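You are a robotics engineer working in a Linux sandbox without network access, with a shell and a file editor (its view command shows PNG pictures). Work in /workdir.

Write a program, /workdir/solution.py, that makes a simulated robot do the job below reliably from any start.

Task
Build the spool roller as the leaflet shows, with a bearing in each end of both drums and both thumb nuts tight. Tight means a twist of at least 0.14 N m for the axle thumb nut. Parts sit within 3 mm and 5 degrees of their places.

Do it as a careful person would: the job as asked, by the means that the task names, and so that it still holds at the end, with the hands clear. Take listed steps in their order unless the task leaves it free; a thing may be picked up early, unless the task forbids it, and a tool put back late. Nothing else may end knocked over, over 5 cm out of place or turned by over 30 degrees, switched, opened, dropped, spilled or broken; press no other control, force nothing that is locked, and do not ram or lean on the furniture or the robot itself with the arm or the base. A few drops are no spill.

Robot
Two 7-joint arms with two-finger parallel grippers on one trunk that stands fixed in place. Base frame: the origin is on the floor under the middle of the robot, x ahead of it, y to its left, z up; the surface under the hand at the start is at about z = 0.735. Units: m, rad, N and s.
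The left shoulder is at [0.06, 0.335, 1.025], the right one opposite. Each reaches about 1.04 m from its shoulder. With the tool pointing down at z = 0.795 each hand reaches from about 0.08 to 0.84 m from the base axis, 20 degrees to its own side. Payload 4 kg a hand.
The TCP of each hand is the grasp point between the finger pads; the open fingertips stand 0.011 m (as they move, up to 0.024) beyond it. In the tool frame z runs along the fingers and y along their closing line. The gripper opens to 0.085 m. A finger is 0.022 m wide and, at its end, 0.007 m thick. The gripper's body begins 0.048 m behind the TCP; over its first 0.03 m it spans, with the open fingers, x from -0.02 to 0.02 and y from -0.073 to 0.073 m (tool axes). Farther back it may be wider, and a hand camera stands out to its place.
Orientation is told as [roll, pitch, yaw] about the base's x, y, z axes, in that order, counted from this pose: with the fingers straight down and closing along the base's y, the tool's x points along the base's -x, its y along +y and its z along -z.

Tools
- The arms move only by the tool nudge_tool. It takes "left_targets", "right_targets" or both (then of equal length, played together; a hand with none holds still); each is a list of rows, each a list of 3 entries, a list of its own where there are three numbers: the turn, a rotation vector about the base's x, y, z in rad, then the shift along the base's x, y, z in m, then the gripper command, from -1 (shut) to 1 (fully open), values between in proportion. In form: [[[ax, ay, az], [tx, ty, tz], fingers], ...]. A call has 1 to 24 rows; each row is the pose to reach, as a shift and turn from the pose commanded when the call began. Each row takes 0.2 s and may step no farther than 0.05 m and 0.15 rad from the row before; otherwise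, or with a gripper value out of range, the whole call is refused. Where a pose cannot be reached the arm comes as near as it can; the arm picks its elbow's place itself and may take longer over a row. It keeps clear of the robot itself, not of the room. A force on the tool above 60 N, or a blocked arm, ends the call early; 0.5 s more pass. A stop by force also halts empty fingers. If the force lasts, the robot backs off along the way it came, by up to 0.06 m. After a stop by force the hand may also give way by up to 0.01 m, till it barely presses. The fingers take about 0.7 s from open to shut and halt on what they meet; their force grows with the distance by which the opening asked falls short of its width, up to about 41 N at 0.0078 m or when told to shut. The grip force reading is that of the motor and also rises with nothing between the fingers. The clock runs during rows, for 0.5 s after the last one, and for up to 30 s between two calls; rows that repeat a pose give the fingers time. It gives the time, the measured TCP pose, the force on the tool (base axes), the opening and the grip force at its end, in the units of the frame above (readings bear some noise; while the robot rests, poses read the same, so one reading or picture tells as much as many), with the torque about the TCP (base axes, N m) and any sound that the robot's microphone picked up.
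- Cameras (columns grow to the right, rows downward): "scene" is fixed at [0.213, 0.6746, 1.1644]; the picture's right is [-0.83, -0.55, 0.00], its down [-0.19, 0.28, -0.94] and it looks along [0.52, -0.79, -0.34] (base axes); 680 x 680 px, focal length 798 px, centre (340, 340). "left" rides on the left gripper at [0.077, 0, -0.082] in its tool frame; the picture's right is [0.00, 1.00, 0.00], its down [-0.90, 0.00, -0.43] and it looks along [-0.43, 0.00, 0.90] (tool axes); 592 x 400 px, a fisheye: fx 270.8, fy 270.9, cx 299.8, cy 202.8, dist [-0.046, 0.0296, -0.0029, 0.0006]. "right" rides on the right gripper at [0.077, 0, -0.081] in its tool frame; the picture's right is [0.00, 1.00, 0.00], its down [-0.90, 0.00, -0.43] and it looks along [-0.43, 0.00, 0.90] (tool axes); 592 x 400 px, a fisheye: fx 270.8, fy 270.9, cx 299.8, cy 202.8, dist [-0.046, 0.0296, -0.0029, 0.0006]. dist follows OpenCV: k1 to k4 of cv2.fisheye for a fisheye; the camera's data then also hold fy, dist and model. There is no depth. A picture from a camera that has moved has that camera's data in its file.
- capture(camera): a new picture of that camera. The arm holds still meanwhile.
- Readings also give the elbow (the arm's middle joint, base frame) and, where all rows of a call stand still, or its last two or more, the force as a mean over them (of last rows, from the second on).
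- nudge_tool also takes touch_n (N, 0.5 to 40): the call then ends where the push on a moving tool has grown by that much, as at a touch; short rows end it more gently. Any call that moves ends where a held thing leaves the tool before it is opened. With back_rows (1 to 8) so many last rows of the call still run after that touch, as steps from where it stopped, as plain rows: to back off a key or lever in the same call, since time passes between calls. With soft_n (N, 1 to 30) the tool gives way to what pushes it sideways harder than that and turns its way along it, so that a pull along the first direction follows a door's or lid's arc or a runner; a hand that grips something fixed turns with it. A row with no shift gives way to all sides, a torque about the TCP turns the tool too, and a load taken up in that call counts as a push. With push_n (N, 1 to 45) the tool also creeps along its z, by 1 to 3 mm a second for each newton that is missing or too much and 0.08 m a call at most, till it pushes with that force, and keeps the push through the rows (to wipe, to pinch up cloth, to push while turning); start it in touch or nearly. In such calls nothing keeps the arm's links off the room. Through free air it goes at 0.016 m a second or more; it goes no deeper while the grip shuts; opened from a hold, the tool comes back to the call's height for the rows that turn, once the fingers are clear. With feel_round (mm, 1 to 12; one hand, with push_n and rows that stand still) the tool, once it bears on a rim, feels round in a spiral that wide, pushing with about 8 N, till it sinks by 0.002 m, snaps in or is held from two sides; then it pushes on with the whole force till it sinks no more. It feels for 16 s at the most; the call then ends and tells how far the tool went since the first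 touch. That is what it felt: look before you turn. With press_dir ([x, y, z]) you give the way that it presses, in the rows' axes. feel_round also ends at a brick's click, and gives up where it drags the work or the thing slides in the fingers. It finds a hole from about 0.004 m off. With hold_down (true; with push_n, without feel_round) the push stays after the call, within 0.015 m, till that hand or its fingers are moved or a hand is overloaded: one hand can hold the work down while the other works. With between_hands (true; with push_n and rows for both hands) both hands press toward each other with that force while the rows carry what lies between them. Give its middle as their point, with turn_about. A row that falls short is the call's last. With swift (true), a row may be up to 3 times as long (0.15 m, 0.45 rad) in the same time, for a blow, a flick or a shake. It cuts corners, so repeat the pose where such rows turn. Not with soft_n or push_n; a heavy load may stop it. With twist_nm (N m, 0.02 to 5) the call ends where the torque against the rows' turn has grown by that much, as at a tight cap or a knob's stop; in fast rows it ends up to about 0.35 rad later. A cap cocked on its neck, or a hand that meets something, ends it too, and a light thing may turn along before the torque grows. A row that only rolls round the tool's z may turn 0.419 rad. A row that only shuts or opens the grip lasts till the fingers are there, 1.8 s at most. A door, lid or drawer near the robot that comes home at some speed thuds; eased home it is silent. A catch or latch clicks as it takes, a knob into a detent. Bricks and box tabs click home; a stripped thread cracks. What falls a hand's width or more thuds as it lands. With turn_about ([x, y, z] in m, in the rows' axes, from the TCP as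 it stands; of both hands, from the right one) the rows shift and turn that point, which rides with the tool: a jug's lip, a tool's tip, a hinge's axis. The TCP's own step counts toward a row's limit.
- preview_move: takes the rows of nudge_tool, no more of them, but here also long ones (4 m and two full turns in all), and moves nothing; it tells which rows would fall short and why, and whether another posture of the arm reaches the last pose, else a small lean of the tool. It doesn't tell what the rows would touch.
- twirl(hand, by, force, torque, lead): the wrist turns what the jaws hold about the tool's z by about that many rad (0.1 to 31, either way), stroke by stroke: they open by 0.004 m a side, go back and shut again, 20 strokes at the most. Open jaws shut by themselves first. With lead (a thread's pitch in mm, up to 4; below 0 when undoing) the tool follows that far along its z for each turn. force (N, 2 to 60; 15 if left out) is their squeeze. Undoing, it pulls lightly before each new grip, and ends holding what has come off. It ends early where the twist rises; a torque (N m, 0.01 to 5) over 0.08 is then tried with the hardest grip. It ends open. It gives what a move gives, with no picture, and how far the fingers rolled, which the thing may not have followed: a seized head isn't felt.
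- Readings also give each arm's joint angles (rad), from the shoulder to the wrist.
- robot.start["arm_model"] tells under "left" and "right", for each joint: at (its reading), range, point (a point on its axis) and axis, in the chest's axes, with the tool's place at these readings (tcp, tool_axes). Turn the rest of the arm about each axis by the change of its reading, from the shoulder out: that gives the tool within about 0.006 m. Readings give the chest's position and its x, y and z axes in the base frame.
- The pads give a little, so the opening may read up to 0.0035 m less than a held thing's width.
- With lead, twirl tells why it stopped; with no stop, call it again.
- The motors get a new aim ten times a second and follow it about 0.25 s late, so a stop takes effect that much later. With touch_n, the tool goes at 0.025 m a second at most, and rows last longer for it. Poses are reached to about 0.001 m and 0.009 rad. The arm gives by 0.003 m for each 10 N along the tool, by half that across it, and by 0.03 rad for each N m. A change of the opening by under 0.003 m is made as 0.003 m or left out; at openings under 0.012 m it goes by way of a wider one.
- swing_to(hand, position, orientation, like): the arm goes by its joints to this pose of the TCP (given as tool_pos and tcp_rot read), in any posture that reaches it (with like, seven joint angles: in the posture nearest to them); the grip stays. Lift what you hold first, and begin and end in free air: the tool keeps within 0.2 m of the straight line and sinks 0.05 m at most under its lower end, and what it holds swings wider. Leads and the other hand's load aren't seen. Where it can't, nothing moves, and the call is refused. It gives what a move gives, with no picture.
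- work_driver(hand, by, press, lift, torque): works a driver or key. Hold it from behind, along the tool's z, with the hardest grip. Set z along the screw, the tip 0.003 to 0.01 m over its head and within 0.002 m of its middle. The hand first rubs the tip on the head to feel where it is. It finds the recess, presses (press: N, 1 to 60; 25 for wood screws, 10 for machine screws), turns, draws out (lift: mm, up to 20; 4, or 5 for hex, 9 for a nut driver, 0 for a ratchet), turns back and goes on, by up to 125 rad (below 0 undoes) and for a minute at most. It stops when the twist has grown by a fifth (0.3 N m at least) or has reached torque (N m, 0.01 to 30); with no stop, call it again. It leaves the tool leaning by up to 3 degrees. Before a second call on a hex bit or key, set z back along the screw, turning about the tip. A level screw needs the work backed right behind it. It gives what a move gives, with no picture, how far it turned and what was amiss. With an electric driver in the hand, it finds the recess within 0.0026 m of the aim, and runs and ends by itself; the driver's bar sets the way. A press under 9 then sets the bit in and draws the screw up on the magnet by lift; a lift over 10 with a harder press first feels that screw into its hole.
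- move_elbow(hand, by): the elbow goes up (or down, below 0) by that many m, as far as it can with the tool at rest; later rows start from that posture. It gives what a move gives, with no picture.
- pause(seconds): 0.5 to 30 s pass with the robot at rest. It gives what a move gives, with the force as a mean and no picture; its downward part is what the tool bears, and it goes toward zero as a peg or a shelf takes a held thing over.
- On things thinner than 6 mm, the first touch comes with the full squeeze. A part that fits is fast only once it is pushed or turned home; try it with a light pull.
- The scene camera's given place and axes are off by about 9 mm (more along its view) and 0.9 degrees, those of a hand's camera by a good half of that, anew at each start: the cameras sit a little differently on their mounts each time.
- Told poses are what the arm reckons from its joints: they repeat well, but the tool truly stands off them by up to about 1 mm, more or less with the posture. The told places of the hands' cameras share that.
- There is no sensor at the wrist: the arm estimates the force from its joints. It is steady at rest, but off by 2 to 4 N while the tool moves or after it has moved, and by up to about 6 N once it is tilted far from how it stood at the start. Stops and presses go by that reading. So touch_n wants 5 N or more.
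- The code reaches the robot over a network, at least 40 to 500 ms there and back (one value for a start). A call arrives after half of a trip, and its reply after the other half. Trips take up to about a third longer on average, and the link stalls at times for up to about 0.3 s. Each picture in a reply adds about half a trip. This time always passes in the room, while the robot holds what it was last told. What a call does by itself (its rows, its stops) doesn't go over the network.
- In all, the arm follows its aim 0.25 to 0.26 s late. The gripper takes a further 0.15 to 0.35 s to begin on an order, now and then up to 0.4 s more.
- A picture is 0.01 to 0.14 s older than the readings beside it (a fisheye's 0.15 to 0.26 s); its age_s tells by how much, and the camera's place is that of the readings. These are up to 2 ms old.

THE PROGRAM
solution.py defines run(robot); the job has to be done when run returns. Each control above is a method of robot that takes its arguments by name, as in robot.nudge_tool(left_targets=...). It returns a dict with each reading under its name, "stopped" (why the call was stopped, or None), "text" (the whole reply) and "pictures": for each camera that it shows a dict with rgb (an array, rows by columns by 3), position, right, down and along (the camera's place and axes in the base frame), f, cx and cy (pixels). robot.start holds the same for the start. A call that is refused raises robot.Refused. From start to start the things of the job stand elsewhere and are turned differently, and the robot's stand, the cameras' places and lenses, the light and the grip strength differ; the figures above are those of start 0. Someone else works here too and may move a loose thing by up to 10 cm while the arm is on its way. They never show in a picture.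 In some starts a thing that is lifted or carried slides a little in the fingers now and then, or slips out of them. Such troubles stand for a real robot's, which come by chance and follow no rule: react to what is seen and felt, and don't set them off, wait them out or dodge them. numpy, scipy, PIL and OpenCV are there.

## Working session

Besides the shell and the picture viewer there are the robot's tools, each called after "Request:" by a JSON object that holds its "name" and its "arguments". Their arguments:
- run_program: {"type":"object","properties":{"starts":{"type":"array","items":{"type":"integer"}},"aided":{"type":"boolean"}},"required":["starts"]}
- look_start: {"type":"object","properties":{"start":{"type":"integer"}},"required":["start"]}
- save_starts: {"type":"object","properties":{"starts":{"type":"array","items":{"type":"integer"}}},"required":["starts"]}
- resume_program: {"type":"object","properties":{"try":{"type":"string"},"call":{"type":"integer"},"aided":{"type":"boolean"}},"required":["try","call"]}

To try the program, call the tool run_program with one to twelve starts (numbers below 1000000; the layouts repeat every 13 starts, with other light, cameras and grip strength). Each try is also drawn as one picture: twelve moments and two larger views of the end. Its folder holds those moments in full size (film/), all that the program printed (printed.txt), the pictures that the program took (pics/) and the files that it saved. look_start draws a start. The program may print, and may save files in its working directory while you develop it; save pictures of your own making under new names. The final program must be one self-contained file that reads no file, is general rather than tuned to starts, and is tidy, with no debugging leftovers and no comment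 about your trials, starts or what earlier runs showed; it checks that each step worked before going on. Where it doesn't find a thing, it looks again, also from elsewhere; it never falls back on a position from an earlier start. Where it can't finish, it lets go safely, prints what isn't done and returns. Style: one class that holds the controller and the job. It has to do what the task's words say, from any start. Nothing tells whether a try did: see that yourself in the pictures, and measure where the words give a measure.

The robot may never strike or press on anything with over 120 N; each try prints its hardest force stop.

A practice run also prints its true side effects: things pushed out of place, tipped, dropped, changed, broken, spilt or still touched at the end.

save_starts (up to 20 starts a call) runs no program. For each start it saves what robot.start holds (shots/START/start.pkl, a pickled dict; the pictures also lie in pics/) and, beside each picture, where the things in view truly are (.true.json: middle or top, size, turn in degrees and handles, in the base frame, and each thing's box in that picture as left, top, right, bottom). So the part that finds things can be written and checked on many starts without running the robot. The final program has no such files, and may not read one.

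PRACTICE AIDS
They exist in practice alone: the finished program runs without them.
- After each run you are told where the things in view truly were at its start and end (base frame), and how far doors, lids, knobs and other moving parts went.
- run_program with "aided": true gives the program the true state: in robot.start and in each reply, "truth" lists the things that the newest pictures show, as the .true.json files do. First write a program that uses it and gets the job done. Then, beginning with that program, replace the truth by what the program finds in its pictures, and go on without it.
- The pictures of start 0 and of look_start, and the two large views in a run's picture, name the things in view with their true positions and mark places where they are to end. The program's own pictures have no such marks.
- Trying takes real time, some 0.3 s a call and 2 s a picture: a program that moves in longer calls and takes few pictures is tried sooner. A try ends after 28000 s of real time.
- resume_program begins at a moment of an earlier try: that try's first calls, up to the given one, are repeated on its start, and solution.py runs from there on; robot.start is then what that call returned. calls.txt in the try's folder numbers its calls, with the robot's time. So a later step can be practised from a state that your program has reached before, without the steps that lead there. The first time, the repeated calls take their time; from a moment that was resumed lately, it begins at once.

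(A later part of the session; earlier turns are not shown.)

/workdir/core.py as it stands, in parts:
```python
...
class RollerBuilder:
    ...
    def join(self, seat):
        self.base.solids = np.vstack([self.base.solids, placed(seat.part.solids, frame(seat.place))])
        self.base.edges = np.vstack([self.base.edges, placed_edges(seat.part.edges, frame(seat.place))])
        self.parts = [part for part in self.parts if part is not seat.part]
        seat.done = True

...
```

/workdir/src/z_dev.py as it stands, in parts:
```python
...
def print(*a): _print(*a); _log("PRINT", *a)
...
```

View /workdir/v/ends040.png

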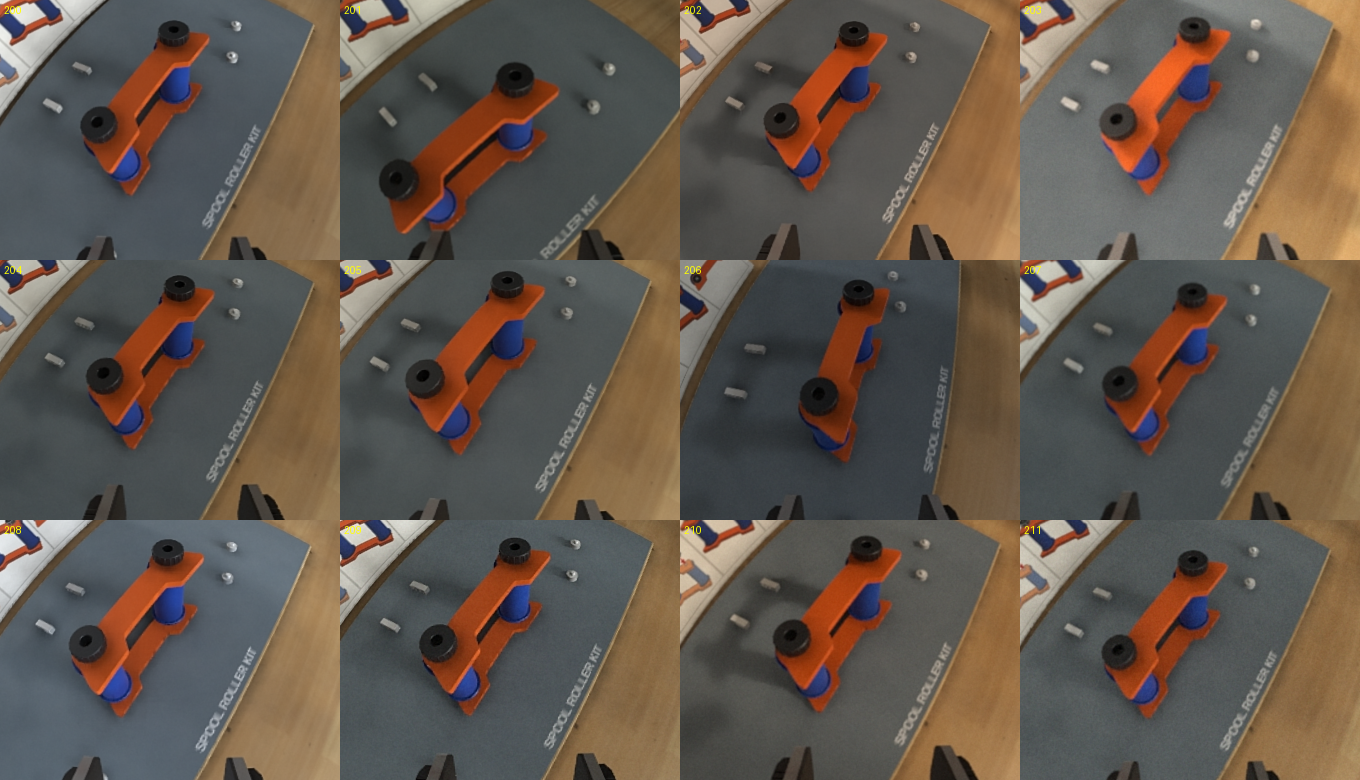

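Request:
{"name": "run_program", "arguments": {"starts": [212,213,214,215,216,217,218,219,220,221,222,225], "aided": false}}

```text
start 212: the program ran to its end; ended at 1245 s after 667 calls; force stops 0; side effects: none; picture: runs/041_start212/film.png
truly, at the start (base frame, m): drum bearing middle [0.765, -0.205, 0.756], turned 90.0 degrees; roller drum middle [0.59, -0.293, 0.783], turned -139.0 degrees; drum bearing middle [0.745, -0.265, 0.756], turned 90.0 degrees; drum bearing middle [0.765, 0.065, 0.756], turned 90.0 degrees; roller drum middle [0.62, 0.125, 0.783], turned -31.0 degrees; drum bearing middle [0.745, 0.125, 0.756], turned 90.0 degrees; loose cheek middle [0.614, -0.07, 0.758], turned 90.0 degrees; axle thumb nut middle [0.842, -0.205, 0.753], turned -102.0 degrees; axle thumb nut middle [0.69, 0.052, 0.753], turned 90.0 degrees; leaflet middle [0.44, -0.07, 0.868], turned 90.0 degrees
truly, at the end (base frame, m): roller drum middle [0.73, -0.12, 0.791], turned -139.0 degrees; roller drum middle [0.732, -0.021, 0.791], turned -32.0 degrees; loose cheek middle [0.735, -0.071, 0.832], turned 89.0 degrees; axle thumb nut middle [0.732, -0.021, 0.844], turned -44.0 degrees; axle thumb nut middle [0.73, -0.121, 0.844], turned -154.0 degrees; leaflet middle [0.44, -0.07, 0.868], turned 90.0 degrees; spool roller kit board middle [0.695, -0.07, 0.746], turned 90.0 degrees; axle cheek middle [0.735, -0.071, 0.794], turned 89.0 degrees
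lower bearing 1: in place
lower bearing 2: in place
drum 1: in place
drum 2: in place
upper bearing 1: in place
upper bearing 2: in place
loose cheek: in place
thumb nut 1: in place
thumb nut 2: in place
The spool roller is built.

start 213: the program ran to its end; ended at 905 s after 545 calls; force stops 0; side effects: none; picture: runs/041_start213/film.png
truly, at the start (base frame, m): drum bearing middle [0.635, 0.155, 0.756], turned -90.0 degrees; roller drum middle [0.577, 0.248, 0.783], turned -91.0 degrees; drum bearing middle [0.655, 0.215, 0.756], turned -90.0 degrees; drum bearing middle [0.635, -0.115, 0.756], turned -90.0 degrees; roller drum middle [0.773, -0.237, 0.783], turned 52.0 degrees; drum bearing middle [0.655, -0.175, 0.756], turned -90.0 degrees; loose cheek middle [0.786, 0.02, 0.758], turned -90.0 degrees; axle thumb nut middle [0.582, 0.114, 0.753], turned -73.0 degrees; axle thumb nut middle [0.562, -0.103, 0.753], turned -90.0 degrees; axle cheek middle [0.666, 0.02, 0.794], turned -90.0 degrees; spool roller kit board middle [0.705, 0.02, 0.746], turned -90.0 degrees
truly, at the end (base frame, m): roller drum middle [0.667, -0.029, 0.791], turned -122.0 degrees; roller drum middle [0.669, 0.071, 0.791], turned 65.0 degrees; loose cheek middle [0.664, 0.021, 0.832], turned -91.0 degrees; axle thumb nut middle [0.669, 0.071, 0.844], turned 61.0 degrees; axle thumb nut middle [0.667, -0.029, 0.844], turned 36.0 degrees; axle cheek middle [0.664, 0.021, 0.794], turned -91.0 degrees; spool roller kit board middle [0.705, 0.02, 0.746], turned -90.0 degrees
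lower bearing 1: in place
lower bearing 2: in place
drum 1: in place
drum 2: in place
upper bearing 1: in place
upper bearing 2: in place
loose cheek: in place
thumb nut 1: in place
thumb nut 2: in place
The spool roller is built.

start 214: the program ran to its end; ended at 3584 s after 1913 calls; force stops 0; side effects: none; picture: runs/041_start214/film.png
truly, at the start (base frame, m): drum bearing middle [0.635, 0.155, 0.756], turned -90.0 degrees; roller drum middle [0.801, 0.174, 0.783], turned 90.0 degrees; drum bearing middle [0.655, 0.215, 0.756], turned -90.0 degrees; drum bearing middle [0.635, -0.115, 0.756], turned -90.0 degrees; roller drum middle [0.65, -0.239, 0.783], turned 69.0 degrees; drum bearing middle [0.655, -0.175, 0.756], turned -90.0 degrees; loose cheek middle [0.786, 0.02, 0.758], turned -90.0 degrees; axle thumb nut middle [0.578, 0.142, 0.753], turned -110.0 degrees; axle thumb nut middle [0.524, -0.05, 0.742], turned -164.0 degrees; axle cheek middle [0.666, 0.02, 0.794], turned -90.0 degrees; spool roller kit board middle [0.705, 0.02, 0.746], turned -90.0 degrees
truly, at the end (base frame, m): roller drum middle [0.671, 0.069, 0.791], turned 90.0 degrees; roller drum middle [0.67, -0.03, 0.791], turned 65.0 degrees; loose cheek middle [0.667, 0.019, 0.832], turned -91.0 degrees; axle thumb nut middle [0.672, 0.069, 0.844], turned 10.0 degrees; axle thumb nut middle [0.671, -0.031, 0.843], turned 41.0 degrees; axle cheek middle [0.667, 0.019, 0.794], turned -91.0 degrees; spool roller kit board middle [0.705, 0.019, 0.746], turned -90.0 degrees
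lower bearing 1: in place
lower bearing 2: in place
drum 1: in place
drum 2: in place
upper bearing 1: in place
upper bearing 2: in place
loose cheek: in place
thumb nut 1: in place
thumb nut 2: the right hand didn't get hold of the nut
thumb nut 2: the nut isn't tight yet
thumb nut 2: the nut isn't tight yet
thumb nut 2: the nut isn't tight yet
thumb nut 2: the nut isn't tight yet
thumb nut 2: the nut isn't tight yet
thumb nut 2: the nut isn't tight yet
thumb nut 2: the nut isn't tight yet
gave up on the thumb nut 2
Not done: thumb nut 2

start 215: the program ran to its end; ended at 970 s after 543 calls; force stops 0; side effects: none; picture: runs/041_start215/film.png
truly, at the start (base frame, m): drum bearing middle [0.635, 0.155, 0.756], turned -90.0 degrees; roller drum middle [0.785, 0.256, 0.783], turned 130.0 degrees; drum bearing middle [0.655, 0.215, 0.756], turned -90.0 degrees; drum bearing middle [0.635, -0.115, 0.756], turned -90.0 degrees; roller drum middle [0.652, -0.247, 0.783], turned -118.0 degrees; drum bearing middle [0.655, -0.175, 0.756], turned -90.0 degrees; loose cheek middle [0.786, 0.02, 0.758], turned -90.0 degrees; axle thumb nut middle [0.687, 0.134, 0.753], turned -78.0 degrees; axle thumb nut middle [0.541, -0.069, 0.747], turned 100.0 degrees; axle cheek middle [0.666, 0.02, 0.794], turned -90.0 degrees; spool roller kit board middle [0.705, 0.02, 0.746], turned -90.0 degrees
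truly, at the end (base frame, m): roller drum middle [0.671, 0.07, 0.791], turned 130.0 degrees; roller drum middle [0.67, -0.03, 0.791], turned -119.0 degrees; loose cheek middle [0.666, 0.02, 0.832], turned -91.0 degrees; axle thumb nut middle [0.671, 0.07, 0.844], turned -2.0 degrees; axle thumb nut middle [0.67, -0.03, 0.844], turned -129.0 degrees; axle cheek middle [0.666, 0.02, 0.794], turned -91.0 degrees; spool roller kit board middle [0.705, 0.02, 0.746], turned -90.0 degrees
lower bearing 1: in place
lower bearing 2: in place
drum 1: in place
drum 2: in place
upper bearing 1: in place
upper bearing 2: in place
loose cheek: in place
thumb nut 1: in place
thumb nut 2: in place
The spool roller is built.

start 216: the program ran to its end; ended at 1680 s after 852 calls; force stops 0; side effects: none; picture: runs/041_start216/film.png
truly, at the start (base frame, m): drum bearing middle [0.635, 0.155, 0.756], turned -90.0 degrees; roller drum middle [0.678, 0.309, 0.783], turned 53.0 degrees; drum bearing middle [0.655, 0.215, 0.756], turned -90.0 degrees; drum bearing middle [0.635, -0.115, 0.756], turned -90.0 degrees; roller drum middle [0.694, -0.241, 0.783], turned -65.0 degrees; drum bearing middle [0.655, -0.175, 0.756], turned -90.0 degrees; loose cheek middle [0.786, 0.02, 0.758], turned -90.0 degrees; axle thumb nut middle [0.591, 0.183, 0.753], turned 126.0 degrees; axle thumb nut middle [0.547, -0.132, 0.747], turned -47.0 degrees; axle cheek middle [0.666, 0.02, 0.794], turned -90.0 degrees; spool roller kit board middle [0.705, 0.02, 0.746], turned -90.0 degrees
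truly, at the end (base frame, m): roller drum middle [0.669, 0.072, 0.791], turned 55.0 degrees; roller drum middle [0.669, -0.028, 0.791], turned -62.0 degrees; loose cheek middle [0.665, 0.022, 0.832], turned -90.0 degrees; axle thumb nut middle [0.669, -0.028, 0.844], turned 140.0 degrees; axle thumb nut middle [0.669, 0.072, 0.844], turned 121.0 degrees; axle cheek middle [0.665, 0.022, 0.794], turned -90.0 degrees; spool roller kit board middle [0.705, 0.02, 0.746], turned -90.0 degrees
lower bearing 1: in place
lower bearing 2: in place
drum 1: in place
drum 2: in place
upper bearing 1: in place
upper bearing 2: in place
loose cheek: in place
thumb nut 1: the nut is no longer where it was
thumb nut 1: the nut slipped out of the left hand
thumb nut 1: in place
thumb nut 2: the nut slipped out of the left hand
thumb nut 2: the nut slipped out of the right hand
thumb nut 2: in place
The spool roller is built.

start 217: the program ran to its end; ended at 1156 s after 554 calls; force stops 0; side effects: none; picture: runs/041_start217/film.png
truly, at the start (base frame, m): drum bearing middle [0.635, 0.155, 0.756], turned -90.0 degrees; roller drum middle [0.779, 0.176, 0.783], turned 75.0 degrees; drum bearing middle [0.655, 0.215, 0.756], turned -90.0 degrees; drum bearing middle [0.635, -0.115, 0.756], turned -90.0 degrees; roller drum middle [0.75, -0.224, 0.783], turned -111.0 degrees; drum bearing middle [0.655, -0.175, 0.756], turned -90.0 degrees; loose cheek middle [0.786, 0.02, 0.758], turned -90.0 degrees; axle thumb nut middle [0.528, 0.144, 0.742], turned -133.0 degrees; axle thumb nut middle [0.594, -0.079, 0.753], turned -159.0 degrees; axle cheek middle [0.666, 0.02, 0.794], turned -90.0 degrees
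truly, at the end (base frame, m): roller drum middle [0.671, 0.068, 0.791], turned 75.0 degrees; roller drum middle [0.67, -0.031, 0.791], turned -114.0 degrees; loose cheek middle [0.666, 0.019, 0.832], turned -91.0 degrees; axle thumb nut middle [0.67, -0.031, 0.844], turned 140.0 degrees; axle thumb nut middle [0.671, 0.069, 0.844], turned -24.0 degrees; axle cheek middle [0.666, 0.019, 0.794], turned -91.0 degrees; spool roller kit board middle [0.705, 0.02, 0.746], turned -90.0 degrees
lower bearing 1: in place
lower bearing 2: in place
drum 1: in place
drum 2: in place
upper bearing 1: in place
upper bearing 2: in place
loose cheek: in place
thumb nut 1: in place
thumb nut 2: in place
The spool roller is built.

start 218: the program ran to its end; ended at 983 s after 535 calls; force stops 0; side effects: none; picture: runs/041_start218/film.png
truly, at the start (base frame, m): drum bearing middle [0.635, 0.155, 0.756], turned -90.0 degrees; roller drum middle [0.723, 0.305, 0.783], turned -168.0 degrees; drum bearing middle [0.655, 0.215, 0.756], turned -90.0 degrees; drum bearing middle [0.635, -0.115, 0.756], turned -90.0 degrees; roller drum middle [0.682, -0.231, 0.783], turned -74.0 degrees; drum bearing middle [0.655, -0.175, 0.756], turned -90.0 degrees; loose cheek middle [0.786, 0.02, 0.758], turned -90.0 degrees; axle thumb nut middle [0.736, 0.125, 0.753], turned 102.0 degrees; axle thumb nut middle [0.584, -0.108, 0.753], turned 162.0 degrees; axle cheek middle [0.666, 0.02, 0.794], turned -90.0 degrees; spool roller kit board middle [0.705, 0.02, 0.746], turned -90.0 degrees
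truly, at the end (base frame, m): roller drum middle [0.67, 0.071, 0.791], turned -169.0 degrees; roller drum middle [0.668, -0.028, 0.791], turned -74.0 degrees; loose cheek middle [0.666, 0.021, 0.832], turned -91.0 degrees; axle thumb nut middle [0.668, -0.029, 0.844], turned -146.0 degrees; axle thumb nut middle [0.67, 0.071, 0.844], turned -48.0 degrees; axle cheek middle [0.665, 0.021, 0.794], turned -91.0 degrees; spool roller kit board middle [0.705, 0.02, 0.746], turned -90.0 degrees
lower bearing 1: in place
lower bearing 2: in place
drum 1: in place
drum 2: in place
upper bearing 1: in place
upper bearing 2: in place
loose cheek: in place
thumb nut 1: in place
thumb nut 2: in place
The spool roller is built.

start 219: the program ran to its end; ended at 839 s after 510 calls; force stops 0; side effects: none; picture: runs/041_start219/film.png
truly, at the start (base frame, m): drum bearing middle [0.585, 0.105, 0.756], turned -90.0 degrees; roller drum middle [0.712, 0.248, 0.783], turned -8.0 degrees; drum bearing middle [0.605, 0.165, 0.756], turned -90.0 degrees; drum bearing middle [0.585, -0.165, 0.756], turned -90.0 degrees; roller drum middle [0.753, -0.202, 0.783], turned -67.0 degrees; drum bearing middle [0.605, -0.225, 0.756], turned -90.0 degrees; loose cheek middle [0.736, -0.03, 0.758], turned -90.0 degrees; axle thumb nut middle [0.537, 0.017, 0.753], turned -125.0 degrees; axle thumb nut middle [0.673, -0.066, 0.753], turned -27.0 degrees; axle cheek middle [0.616, -0.03, 0.794], turned -90.0 degrees; spool roller kit board middle [0.655, -0.03, 0.746], turned -90.0 degrees
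truly, at the end (base frame, m): roller drum middle [0.62, 0.019, 0.791], turned -9.0 degrees; roller drum middle [0.618, -0.08, 0.791], turned -67.0 degrees; loose cheek middle [0.615, -0.03, 0.832], turned -91.0 degrees; axle thumb nut middle [0.62, 0.02, 0.844], turned 4.0 degrees; axle thumb nut middle [0.618, -0.08, 0.844], turned 112.0 degrees; axle cheek middle [0.615, -0.03, 0.794], turned -91.0 degrees; spool roller kit board middle [0.655, -0.03, 0.746], turned -90.0 degrees
lower bearing 1: in place
lower bearing 2: in place
drum 1: in place
drum 2: in place
upper bearing 1: in place
upper bearing 2: in place
loose cheek: in place
thumb nut 1: in place
thumb nut 2: in place
The spool roller is built.

start 220: the program ran to its end; ended at 998 s after 533 calls; force stops 0; side effects: none; picture: runs/041_start220/film.png
truly, at the start (base frame, m): drum bearing middle [0.635, 0.155, 0.756], turned -90.0 degrees; roller drum middle [0.814, 0.18, 0.783], turned 11.0 degrees; drum bearing middle [0.655, 0.215, 0.756], turned -90.0 degrees; drum bearing middle [0.635, -0.115, 0.756], turned -90.0 degrees; roller drum middle [0.602, -0.26, 0.783], turned -59.0 degrees; drum bearing middle [0.655, -0.175, 0.756], turned -90.0 degrees; loose cheek middle [0.786, 0.02, 0.758], turned -90.0 degrees; axle thumb nut middle [0.575, 0.184, 0.753], turned -144.0 degrees; axle thumb nut middle [0.596, -0.049, 0.753], turned -39.0 degrees; axle cheek middle [0.666, 0.02, 0.794], turned -90.0 degrees
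truly, at the end (base frame, m): roller drum middle [0.67, 0.069, 0.791], turned 10.0 degrees; roller drum middle [0.669, -0.031, 0.791], turned -59.0 degrees; loose cheek middle [0.666, 0.019, 0.832], turned -91.0 degrees; axle thumb nut middle [0.671, 0.069, 0.844], turned -24.0 degrees; axle thumb nut middle [0.669, -0.031, 0.844], turned 86.0 degrees; axle cheek middle [0.666, 0.019, 0.794], turned -91.0 degrees; spool roller kit board middle [0.705, 0.02, 0.746], turned -90.0 degrees
lower bearing 1: in place
lower bearing 2: in place
drum 1: in place
drum 2: in place
upper bearing 1: in place
upper bearing 2: in place
loose cheek: in place
thumb nut 1: in place
thumb nut 2: in place
The spool roller is built.

start 221: the program ran to its end; ended at 1620 s after 882 calls; force stops 0; side effects: none; picture: runs/041_start221/film.png
truly, at the start (base frame, m): drum bearing middle [0.635, 0.155, 0.756], turned -90.0 degrees; roller drum middle [0.652, 0.312, 0.783], turned 19.0 degrees; drum bearing middle [0.655, 0.215, 0.756], turned -90.0 degrees; drum bearing middle [0.635, -0.115, 0.756], turned -90.0 degrees; roller drum middle [0.782, -0.252, 0.783], turned 103.0 degrees; drum bearing middle [0.655, -0.175, 0.756], turned -90.0 degrees; loose cheek middle [0.786, 0.02, 0.758], turned -90.0 degrees; axle thumb nut middle [0.593, 0.132, 0.753], turned 152.0 degrees; axle thumb nut middle [0.546, -0.08, 0.747], turned -108.0 degrees; axle cheek middle [0.666, 0.02, 0.794], turned -90.0 degrees; spool roller kit board middle [0.705, 0.02, 0.746], turned -90.0 degrees
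truly, at the end (base frame, m): roller drum middle [0.627, 0.08, 0.791], turned -4.0 degrees; roller drum middle [0.626, -0.02, 0.791], turned 129.0 degrees; loose cheek middle [0.623, 0.03, 0.832], turned -91.0 degrees; axle thumb nut middle [0.627, 0.08, 0.844], turned 13.0 degrees; axle thumb nut middle [0.626, -0.02, 0.844], turned 70.0 degrees; axle cheek middle [0.623, 0.03, 0.794], turned -91.0 degrees; spool roller kit board middle [0.705, 0.02, 0.746], turned -90.0 degrees
lower bearing 1: in place
lower bearing 2: in place
drum 1: in place
drum 2: in place
upper bearing 1: in place
upper bearing 2: in place
loose cheek: in place
thumb nut 1: the left hand didn't get hold of the nut
thumb nut 1: the nut isn't on its axle
thumb nut 1: the roller had to make room for the nut
thumb nut 1: the nut slipped out of the left hand
thumb nut 1: in place
thumb nut 2: the nut slipped out of the right hand
thumb nut 2: the nut is no longer where it was
thumb nut 2: in place
The spool roller is built.

start 222: the program ran to its end; ended at 1049 s after 557 calls; force stops 0; side effects: none; picture: runs/041_start222/film.png
truly, at the start (base frame, m): drum bearing middle [0.635, 0.155, 0.756], turned -90.0 degrees; roller drum middle [0.713, 0.207, 0.783], turned -113.0 degrees; drum bearing middle [0.655, 0.215, 0.756], turned -90.0 degrees; drum bearing middle [0.635, -0.115, 0.756], turned -90.0 degrees; roller drum middle [0.706, -0.254, 0.783], turned -140.0 degrees; drum bearing middle [0.655, -0.175, 0.756], turned -90.0 degrees; loose cheek middle [0.786, 0.02, 0.758], turned -90.0 degrees; axle thumb nut middle [0.546, 0.097, 0.746], turned 113.0 degrees; axle thumb nut middle [0.591, -0.098, 0.753], turned -4.0 degrees; axle cheek middle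 [0.666, 0.02, 0.794], turned -90.0 degrees; spool roller kit board middle [0.705, 0.02, 0.746], turned -90.0 degrees
truly, at the end (base frame, m): roller drum middle [0.67, 0.069, 0.791], turned -116.0 degrees; roller drum middle [0.668, -0.03, 0.791], turned -141.0 degrees; loose cheek middle [0.665, 0.02, 0.832], turned -91.0 degrees; axle thumb nut middle [0.667, -0.03, 0.844], turned -128.0 degrees; axle thumb nut middle [0.67, 0.07, 0.844], turned 147.0 degrees; axle cheek middle [0.664, 0.02, 0.794], turned -92.0 degrees; spool roller kit board middle [0.705, 0.02, 0.746], turned -90.0 degrees
lower bearing 1: in place
lower bearing 2: in place
drum 1: in place
drum 2: in place
upper bearing 1: in place
upper bearing 2: in place
loose cheek: in place
thumb nut 1: in place
thumb nut 2: in place
The spool roller is built.

start 225: the program ran to its end; ended at 1104 s after 651 calls; force stops 0; side effects: none; picture: runs/041_start225/film.png
truly, at the start (base frame, m): drum bearing middle [0.765, -0.205, 0.756], turned 90.0 degrees; roller drum middle [0.59, -0.293, 0.783], turned -139.0 degrees; drum bearing middle [0.745, -0.265, 0.756], turned 90.0 degrees; drum bearing middle [0.765, 0.065, 0.756], turned 90.0 degrees; roller drum middle [0.62, 0.125, 0.783], turned -31.0 degrees; drum bearing middle [0.745, 0.125, 0.756], turned 90.0 degrees; loose cheek middle [0.614, -0.07, 0.758], turned 90.0 degrees; axle thumb nut middle [0.842, -0.205, 0.753], turned -102.0 degrees; axle thumb nut middle [0.69, 0.052, 0.753], turned 90.0 degrees; leaflet middle [0.44, -0.07, 0.868], turned 90.0 degrees; spool roller kit board middle [0.695, -0.07, 0.746], turned 90.0 degrees; axle cheek middle [0.734, -0.07, 0.794], turned 90.0 degrees
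truly, at the end (base frame, m): roller drum middle [0.731, -0.118, 0.791], turned -137.0 degrees; roller drum middle [0.731, -0.019, 0.791], turned -29.0 degrees; loose cheek middle [0.735, -0.069, 0.832], turned 90.0 degrees; axle thumb nut middle [0.731, -0.018, 0.844], turned -5.0 degrees; axle thumb nut middle [0.731, -0.118, 0.844], turned -153.0 degrees; leaflet middle [0.44, -0.07, 0.868], turned 90.0 degrees; spool roller kit board middle [0.695, -0.07, 0.746], turned 90.0 degrees; axle cheek middle [0.735, -0.068, 0.794], turned 90.0 degrees
lower bearing 1: in place
lower bearing 2: in place
drum 1: in place
drum 2: in place
upper bearing 1: in place
upper bearing 2: in place
loose cheek: in place
thumb nut 1: in place
thumb nut 2: the nut isn't where it was left
thumb nut 2: in place
The spool roller is built.
```

```bash
cd /workdir; r=runs/041_start214; python - <<'EOF'
import re
L=[l.split() for l in open('/workdir/runs/041_start214/calls.txt') if l[0].isdigit()]
out=[];n=0
for k,t,_,name in [l[:4] for l in L]:
    if name=='nudge_tool': n+=1; continue
    if name=='pause': continue
    if 330<int(k)<900: out.append(f"{n}n {name[:3]}@{k}/{float(t):.0f}")
    n=0
print(' '.join(out))
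EOF
ls $r/pics/*.png | xargs -n1 basename | tr '\n' ' ' | cut -c600-2000; head -3 $r/calls.txt
```

```text
13n cap@345/604 8n cap@355/623 17n cap@374/642 7n cap@383/655 39n mov@423/708 0n cap@425/709 1n cap@428/712 2n cap@432/720 2n cap@436/728 2n cap@440/734 6n mov@447/756 0n cap@449/757 5n cap@456/774 12n cap@470/799 9n cap@481/827 1n cap@484/831 7n cap@493/850 13n cap@508/875 13n cap@523/904 13n cap@538/934 13n cap@553/963 13n cap@568/992 13n cap@583/1022 13n cap@598/1052 13n cap@613/1082 13n cap@628/1111 13n cap@643/1141 13n cap@658/1170 18n mov@677/1219 0n cap@679/1220 1n cap@682/1224 1n cap@685/1228 1n cap@688/1232 1n mov@690/1240 0n cap@692/1241 5n mov@698/1260 2n cap@702/1263 13n cap@717/1288 13n cap@732/1317 13n cap@747/1346 13n cap@762/1376 13n cap@777/1405 13n cap@792/1435 13n cap@807/1464 13n cap@822/1494 13n cap@837/1524 13n cap@852/1554 13n cap@867/1583 18n mov@886/1632 0n cap@888/1633 1n cap@891/1636 1n mov@893/1645 0n cap@895/1646
ng 1252_right.png 1267_right.png 1282_right.png 1298_right.png 1313_right.png 1328_right.png 133_left.png 1343_right.png 1365_left.png 1368_left.png 1371_left.png 1374_left.png 1378_left.png 137_right.png 1388_right.png 1403_right.png 1419_right.png 141_right.png 1434_right.png 1449_right.png 1464_right.png 1479_right.png 1495_right.png 149_right.png 1510_right.png 1525_right.png 1536_right.png 1555_right.png 1577_left.png 1580_left.png 1584_left.png 1594_right.png 1609_right.png 160_right.png 1624_right.png 1639_right.png 164_left.png 1655_right.png 1674_right.png 1689_right.png 169_left.png 1704_right.png 1719_right.png 1735_right.png 1750_right.png 1765_right.png 177_left.png 1786_left.png 1789_left.png 1792_left.png 1802_right.png 1818_right.png 1833_right.png 1848_right.png 1863_right.png 186_right.png 1878_right.png 1893_right.png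 1909_right.png 190_right.png 1924_right.png 1939_right.png 194_right.png 1954_right.png 1969_right.png 1989_left.png 202_right.png 210_right.png 215_left.png 219_left.png 227_left.png 237_left.png 241_left.png 245_right.png 248_right.png 252_left.png 256_left.png 260_left.png 270_right.png 278_left.png 292_left.png 304_left.png 324_left.png 337_left.png 356_left.png 372_left.png 388_left.png 399_left.png 418_left.png 428_left.png 471_right.png 474_right.png 479_left.png 483_right.png 487_right.png 497_left.png 504_right.png 519_right.png 530_left
1 5.8 s nudge_tool
2 8.2 s nudge_tool
3 9.4 s pause
```

```bash
cd /workdir; md5sum solution.py core.py final_v1.py; ls runs | tail -20; cat runs/041_start214/printed.txt | head -60; ls runs/041_start214
```

```text
8566cd52624993fb707ed078eed5eebb  solution.py
8566cd52624993fb707ed078eed5eebb  core.py
8566cd52624993fb707ed078eed5eebb  final_v1.py
040_start204
040_start205
040_start206
040_start207
040_start208
040_start209
040_start210
040_start211
041_start212
041_start213
041_start214
041_start215
041_start216
041_start217
041_start218
041_start219
041_start220
041_start221
041_start222
041_start225
lower bearing 1: in place
lower bearing 2: in place
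drum 1: in place
drum 2: in place
upper bearing 1: in place
upper bearing 2: in place
loose cheek: in place
thumb nut 1: in place
thumb nut 2: the right hand didn't get hold of the nut
thumb nut 2: the nut isn't tight yet
thumb nut 2: the nut isn't tight yet
thumb nut 2: the nut isn't tight yet
thumb nut 2: the nut isn't tight yet
thumb nut 2: the nut isn't tight yet
thumb nut 2: the nut isn't tight yet
thumb nut 2: the nut isn't tight yet
gave up on the thumb nut 2
Not done: thumb nut 2
calls.txt
film
film.png
pics
printed.txt
solution.py
```

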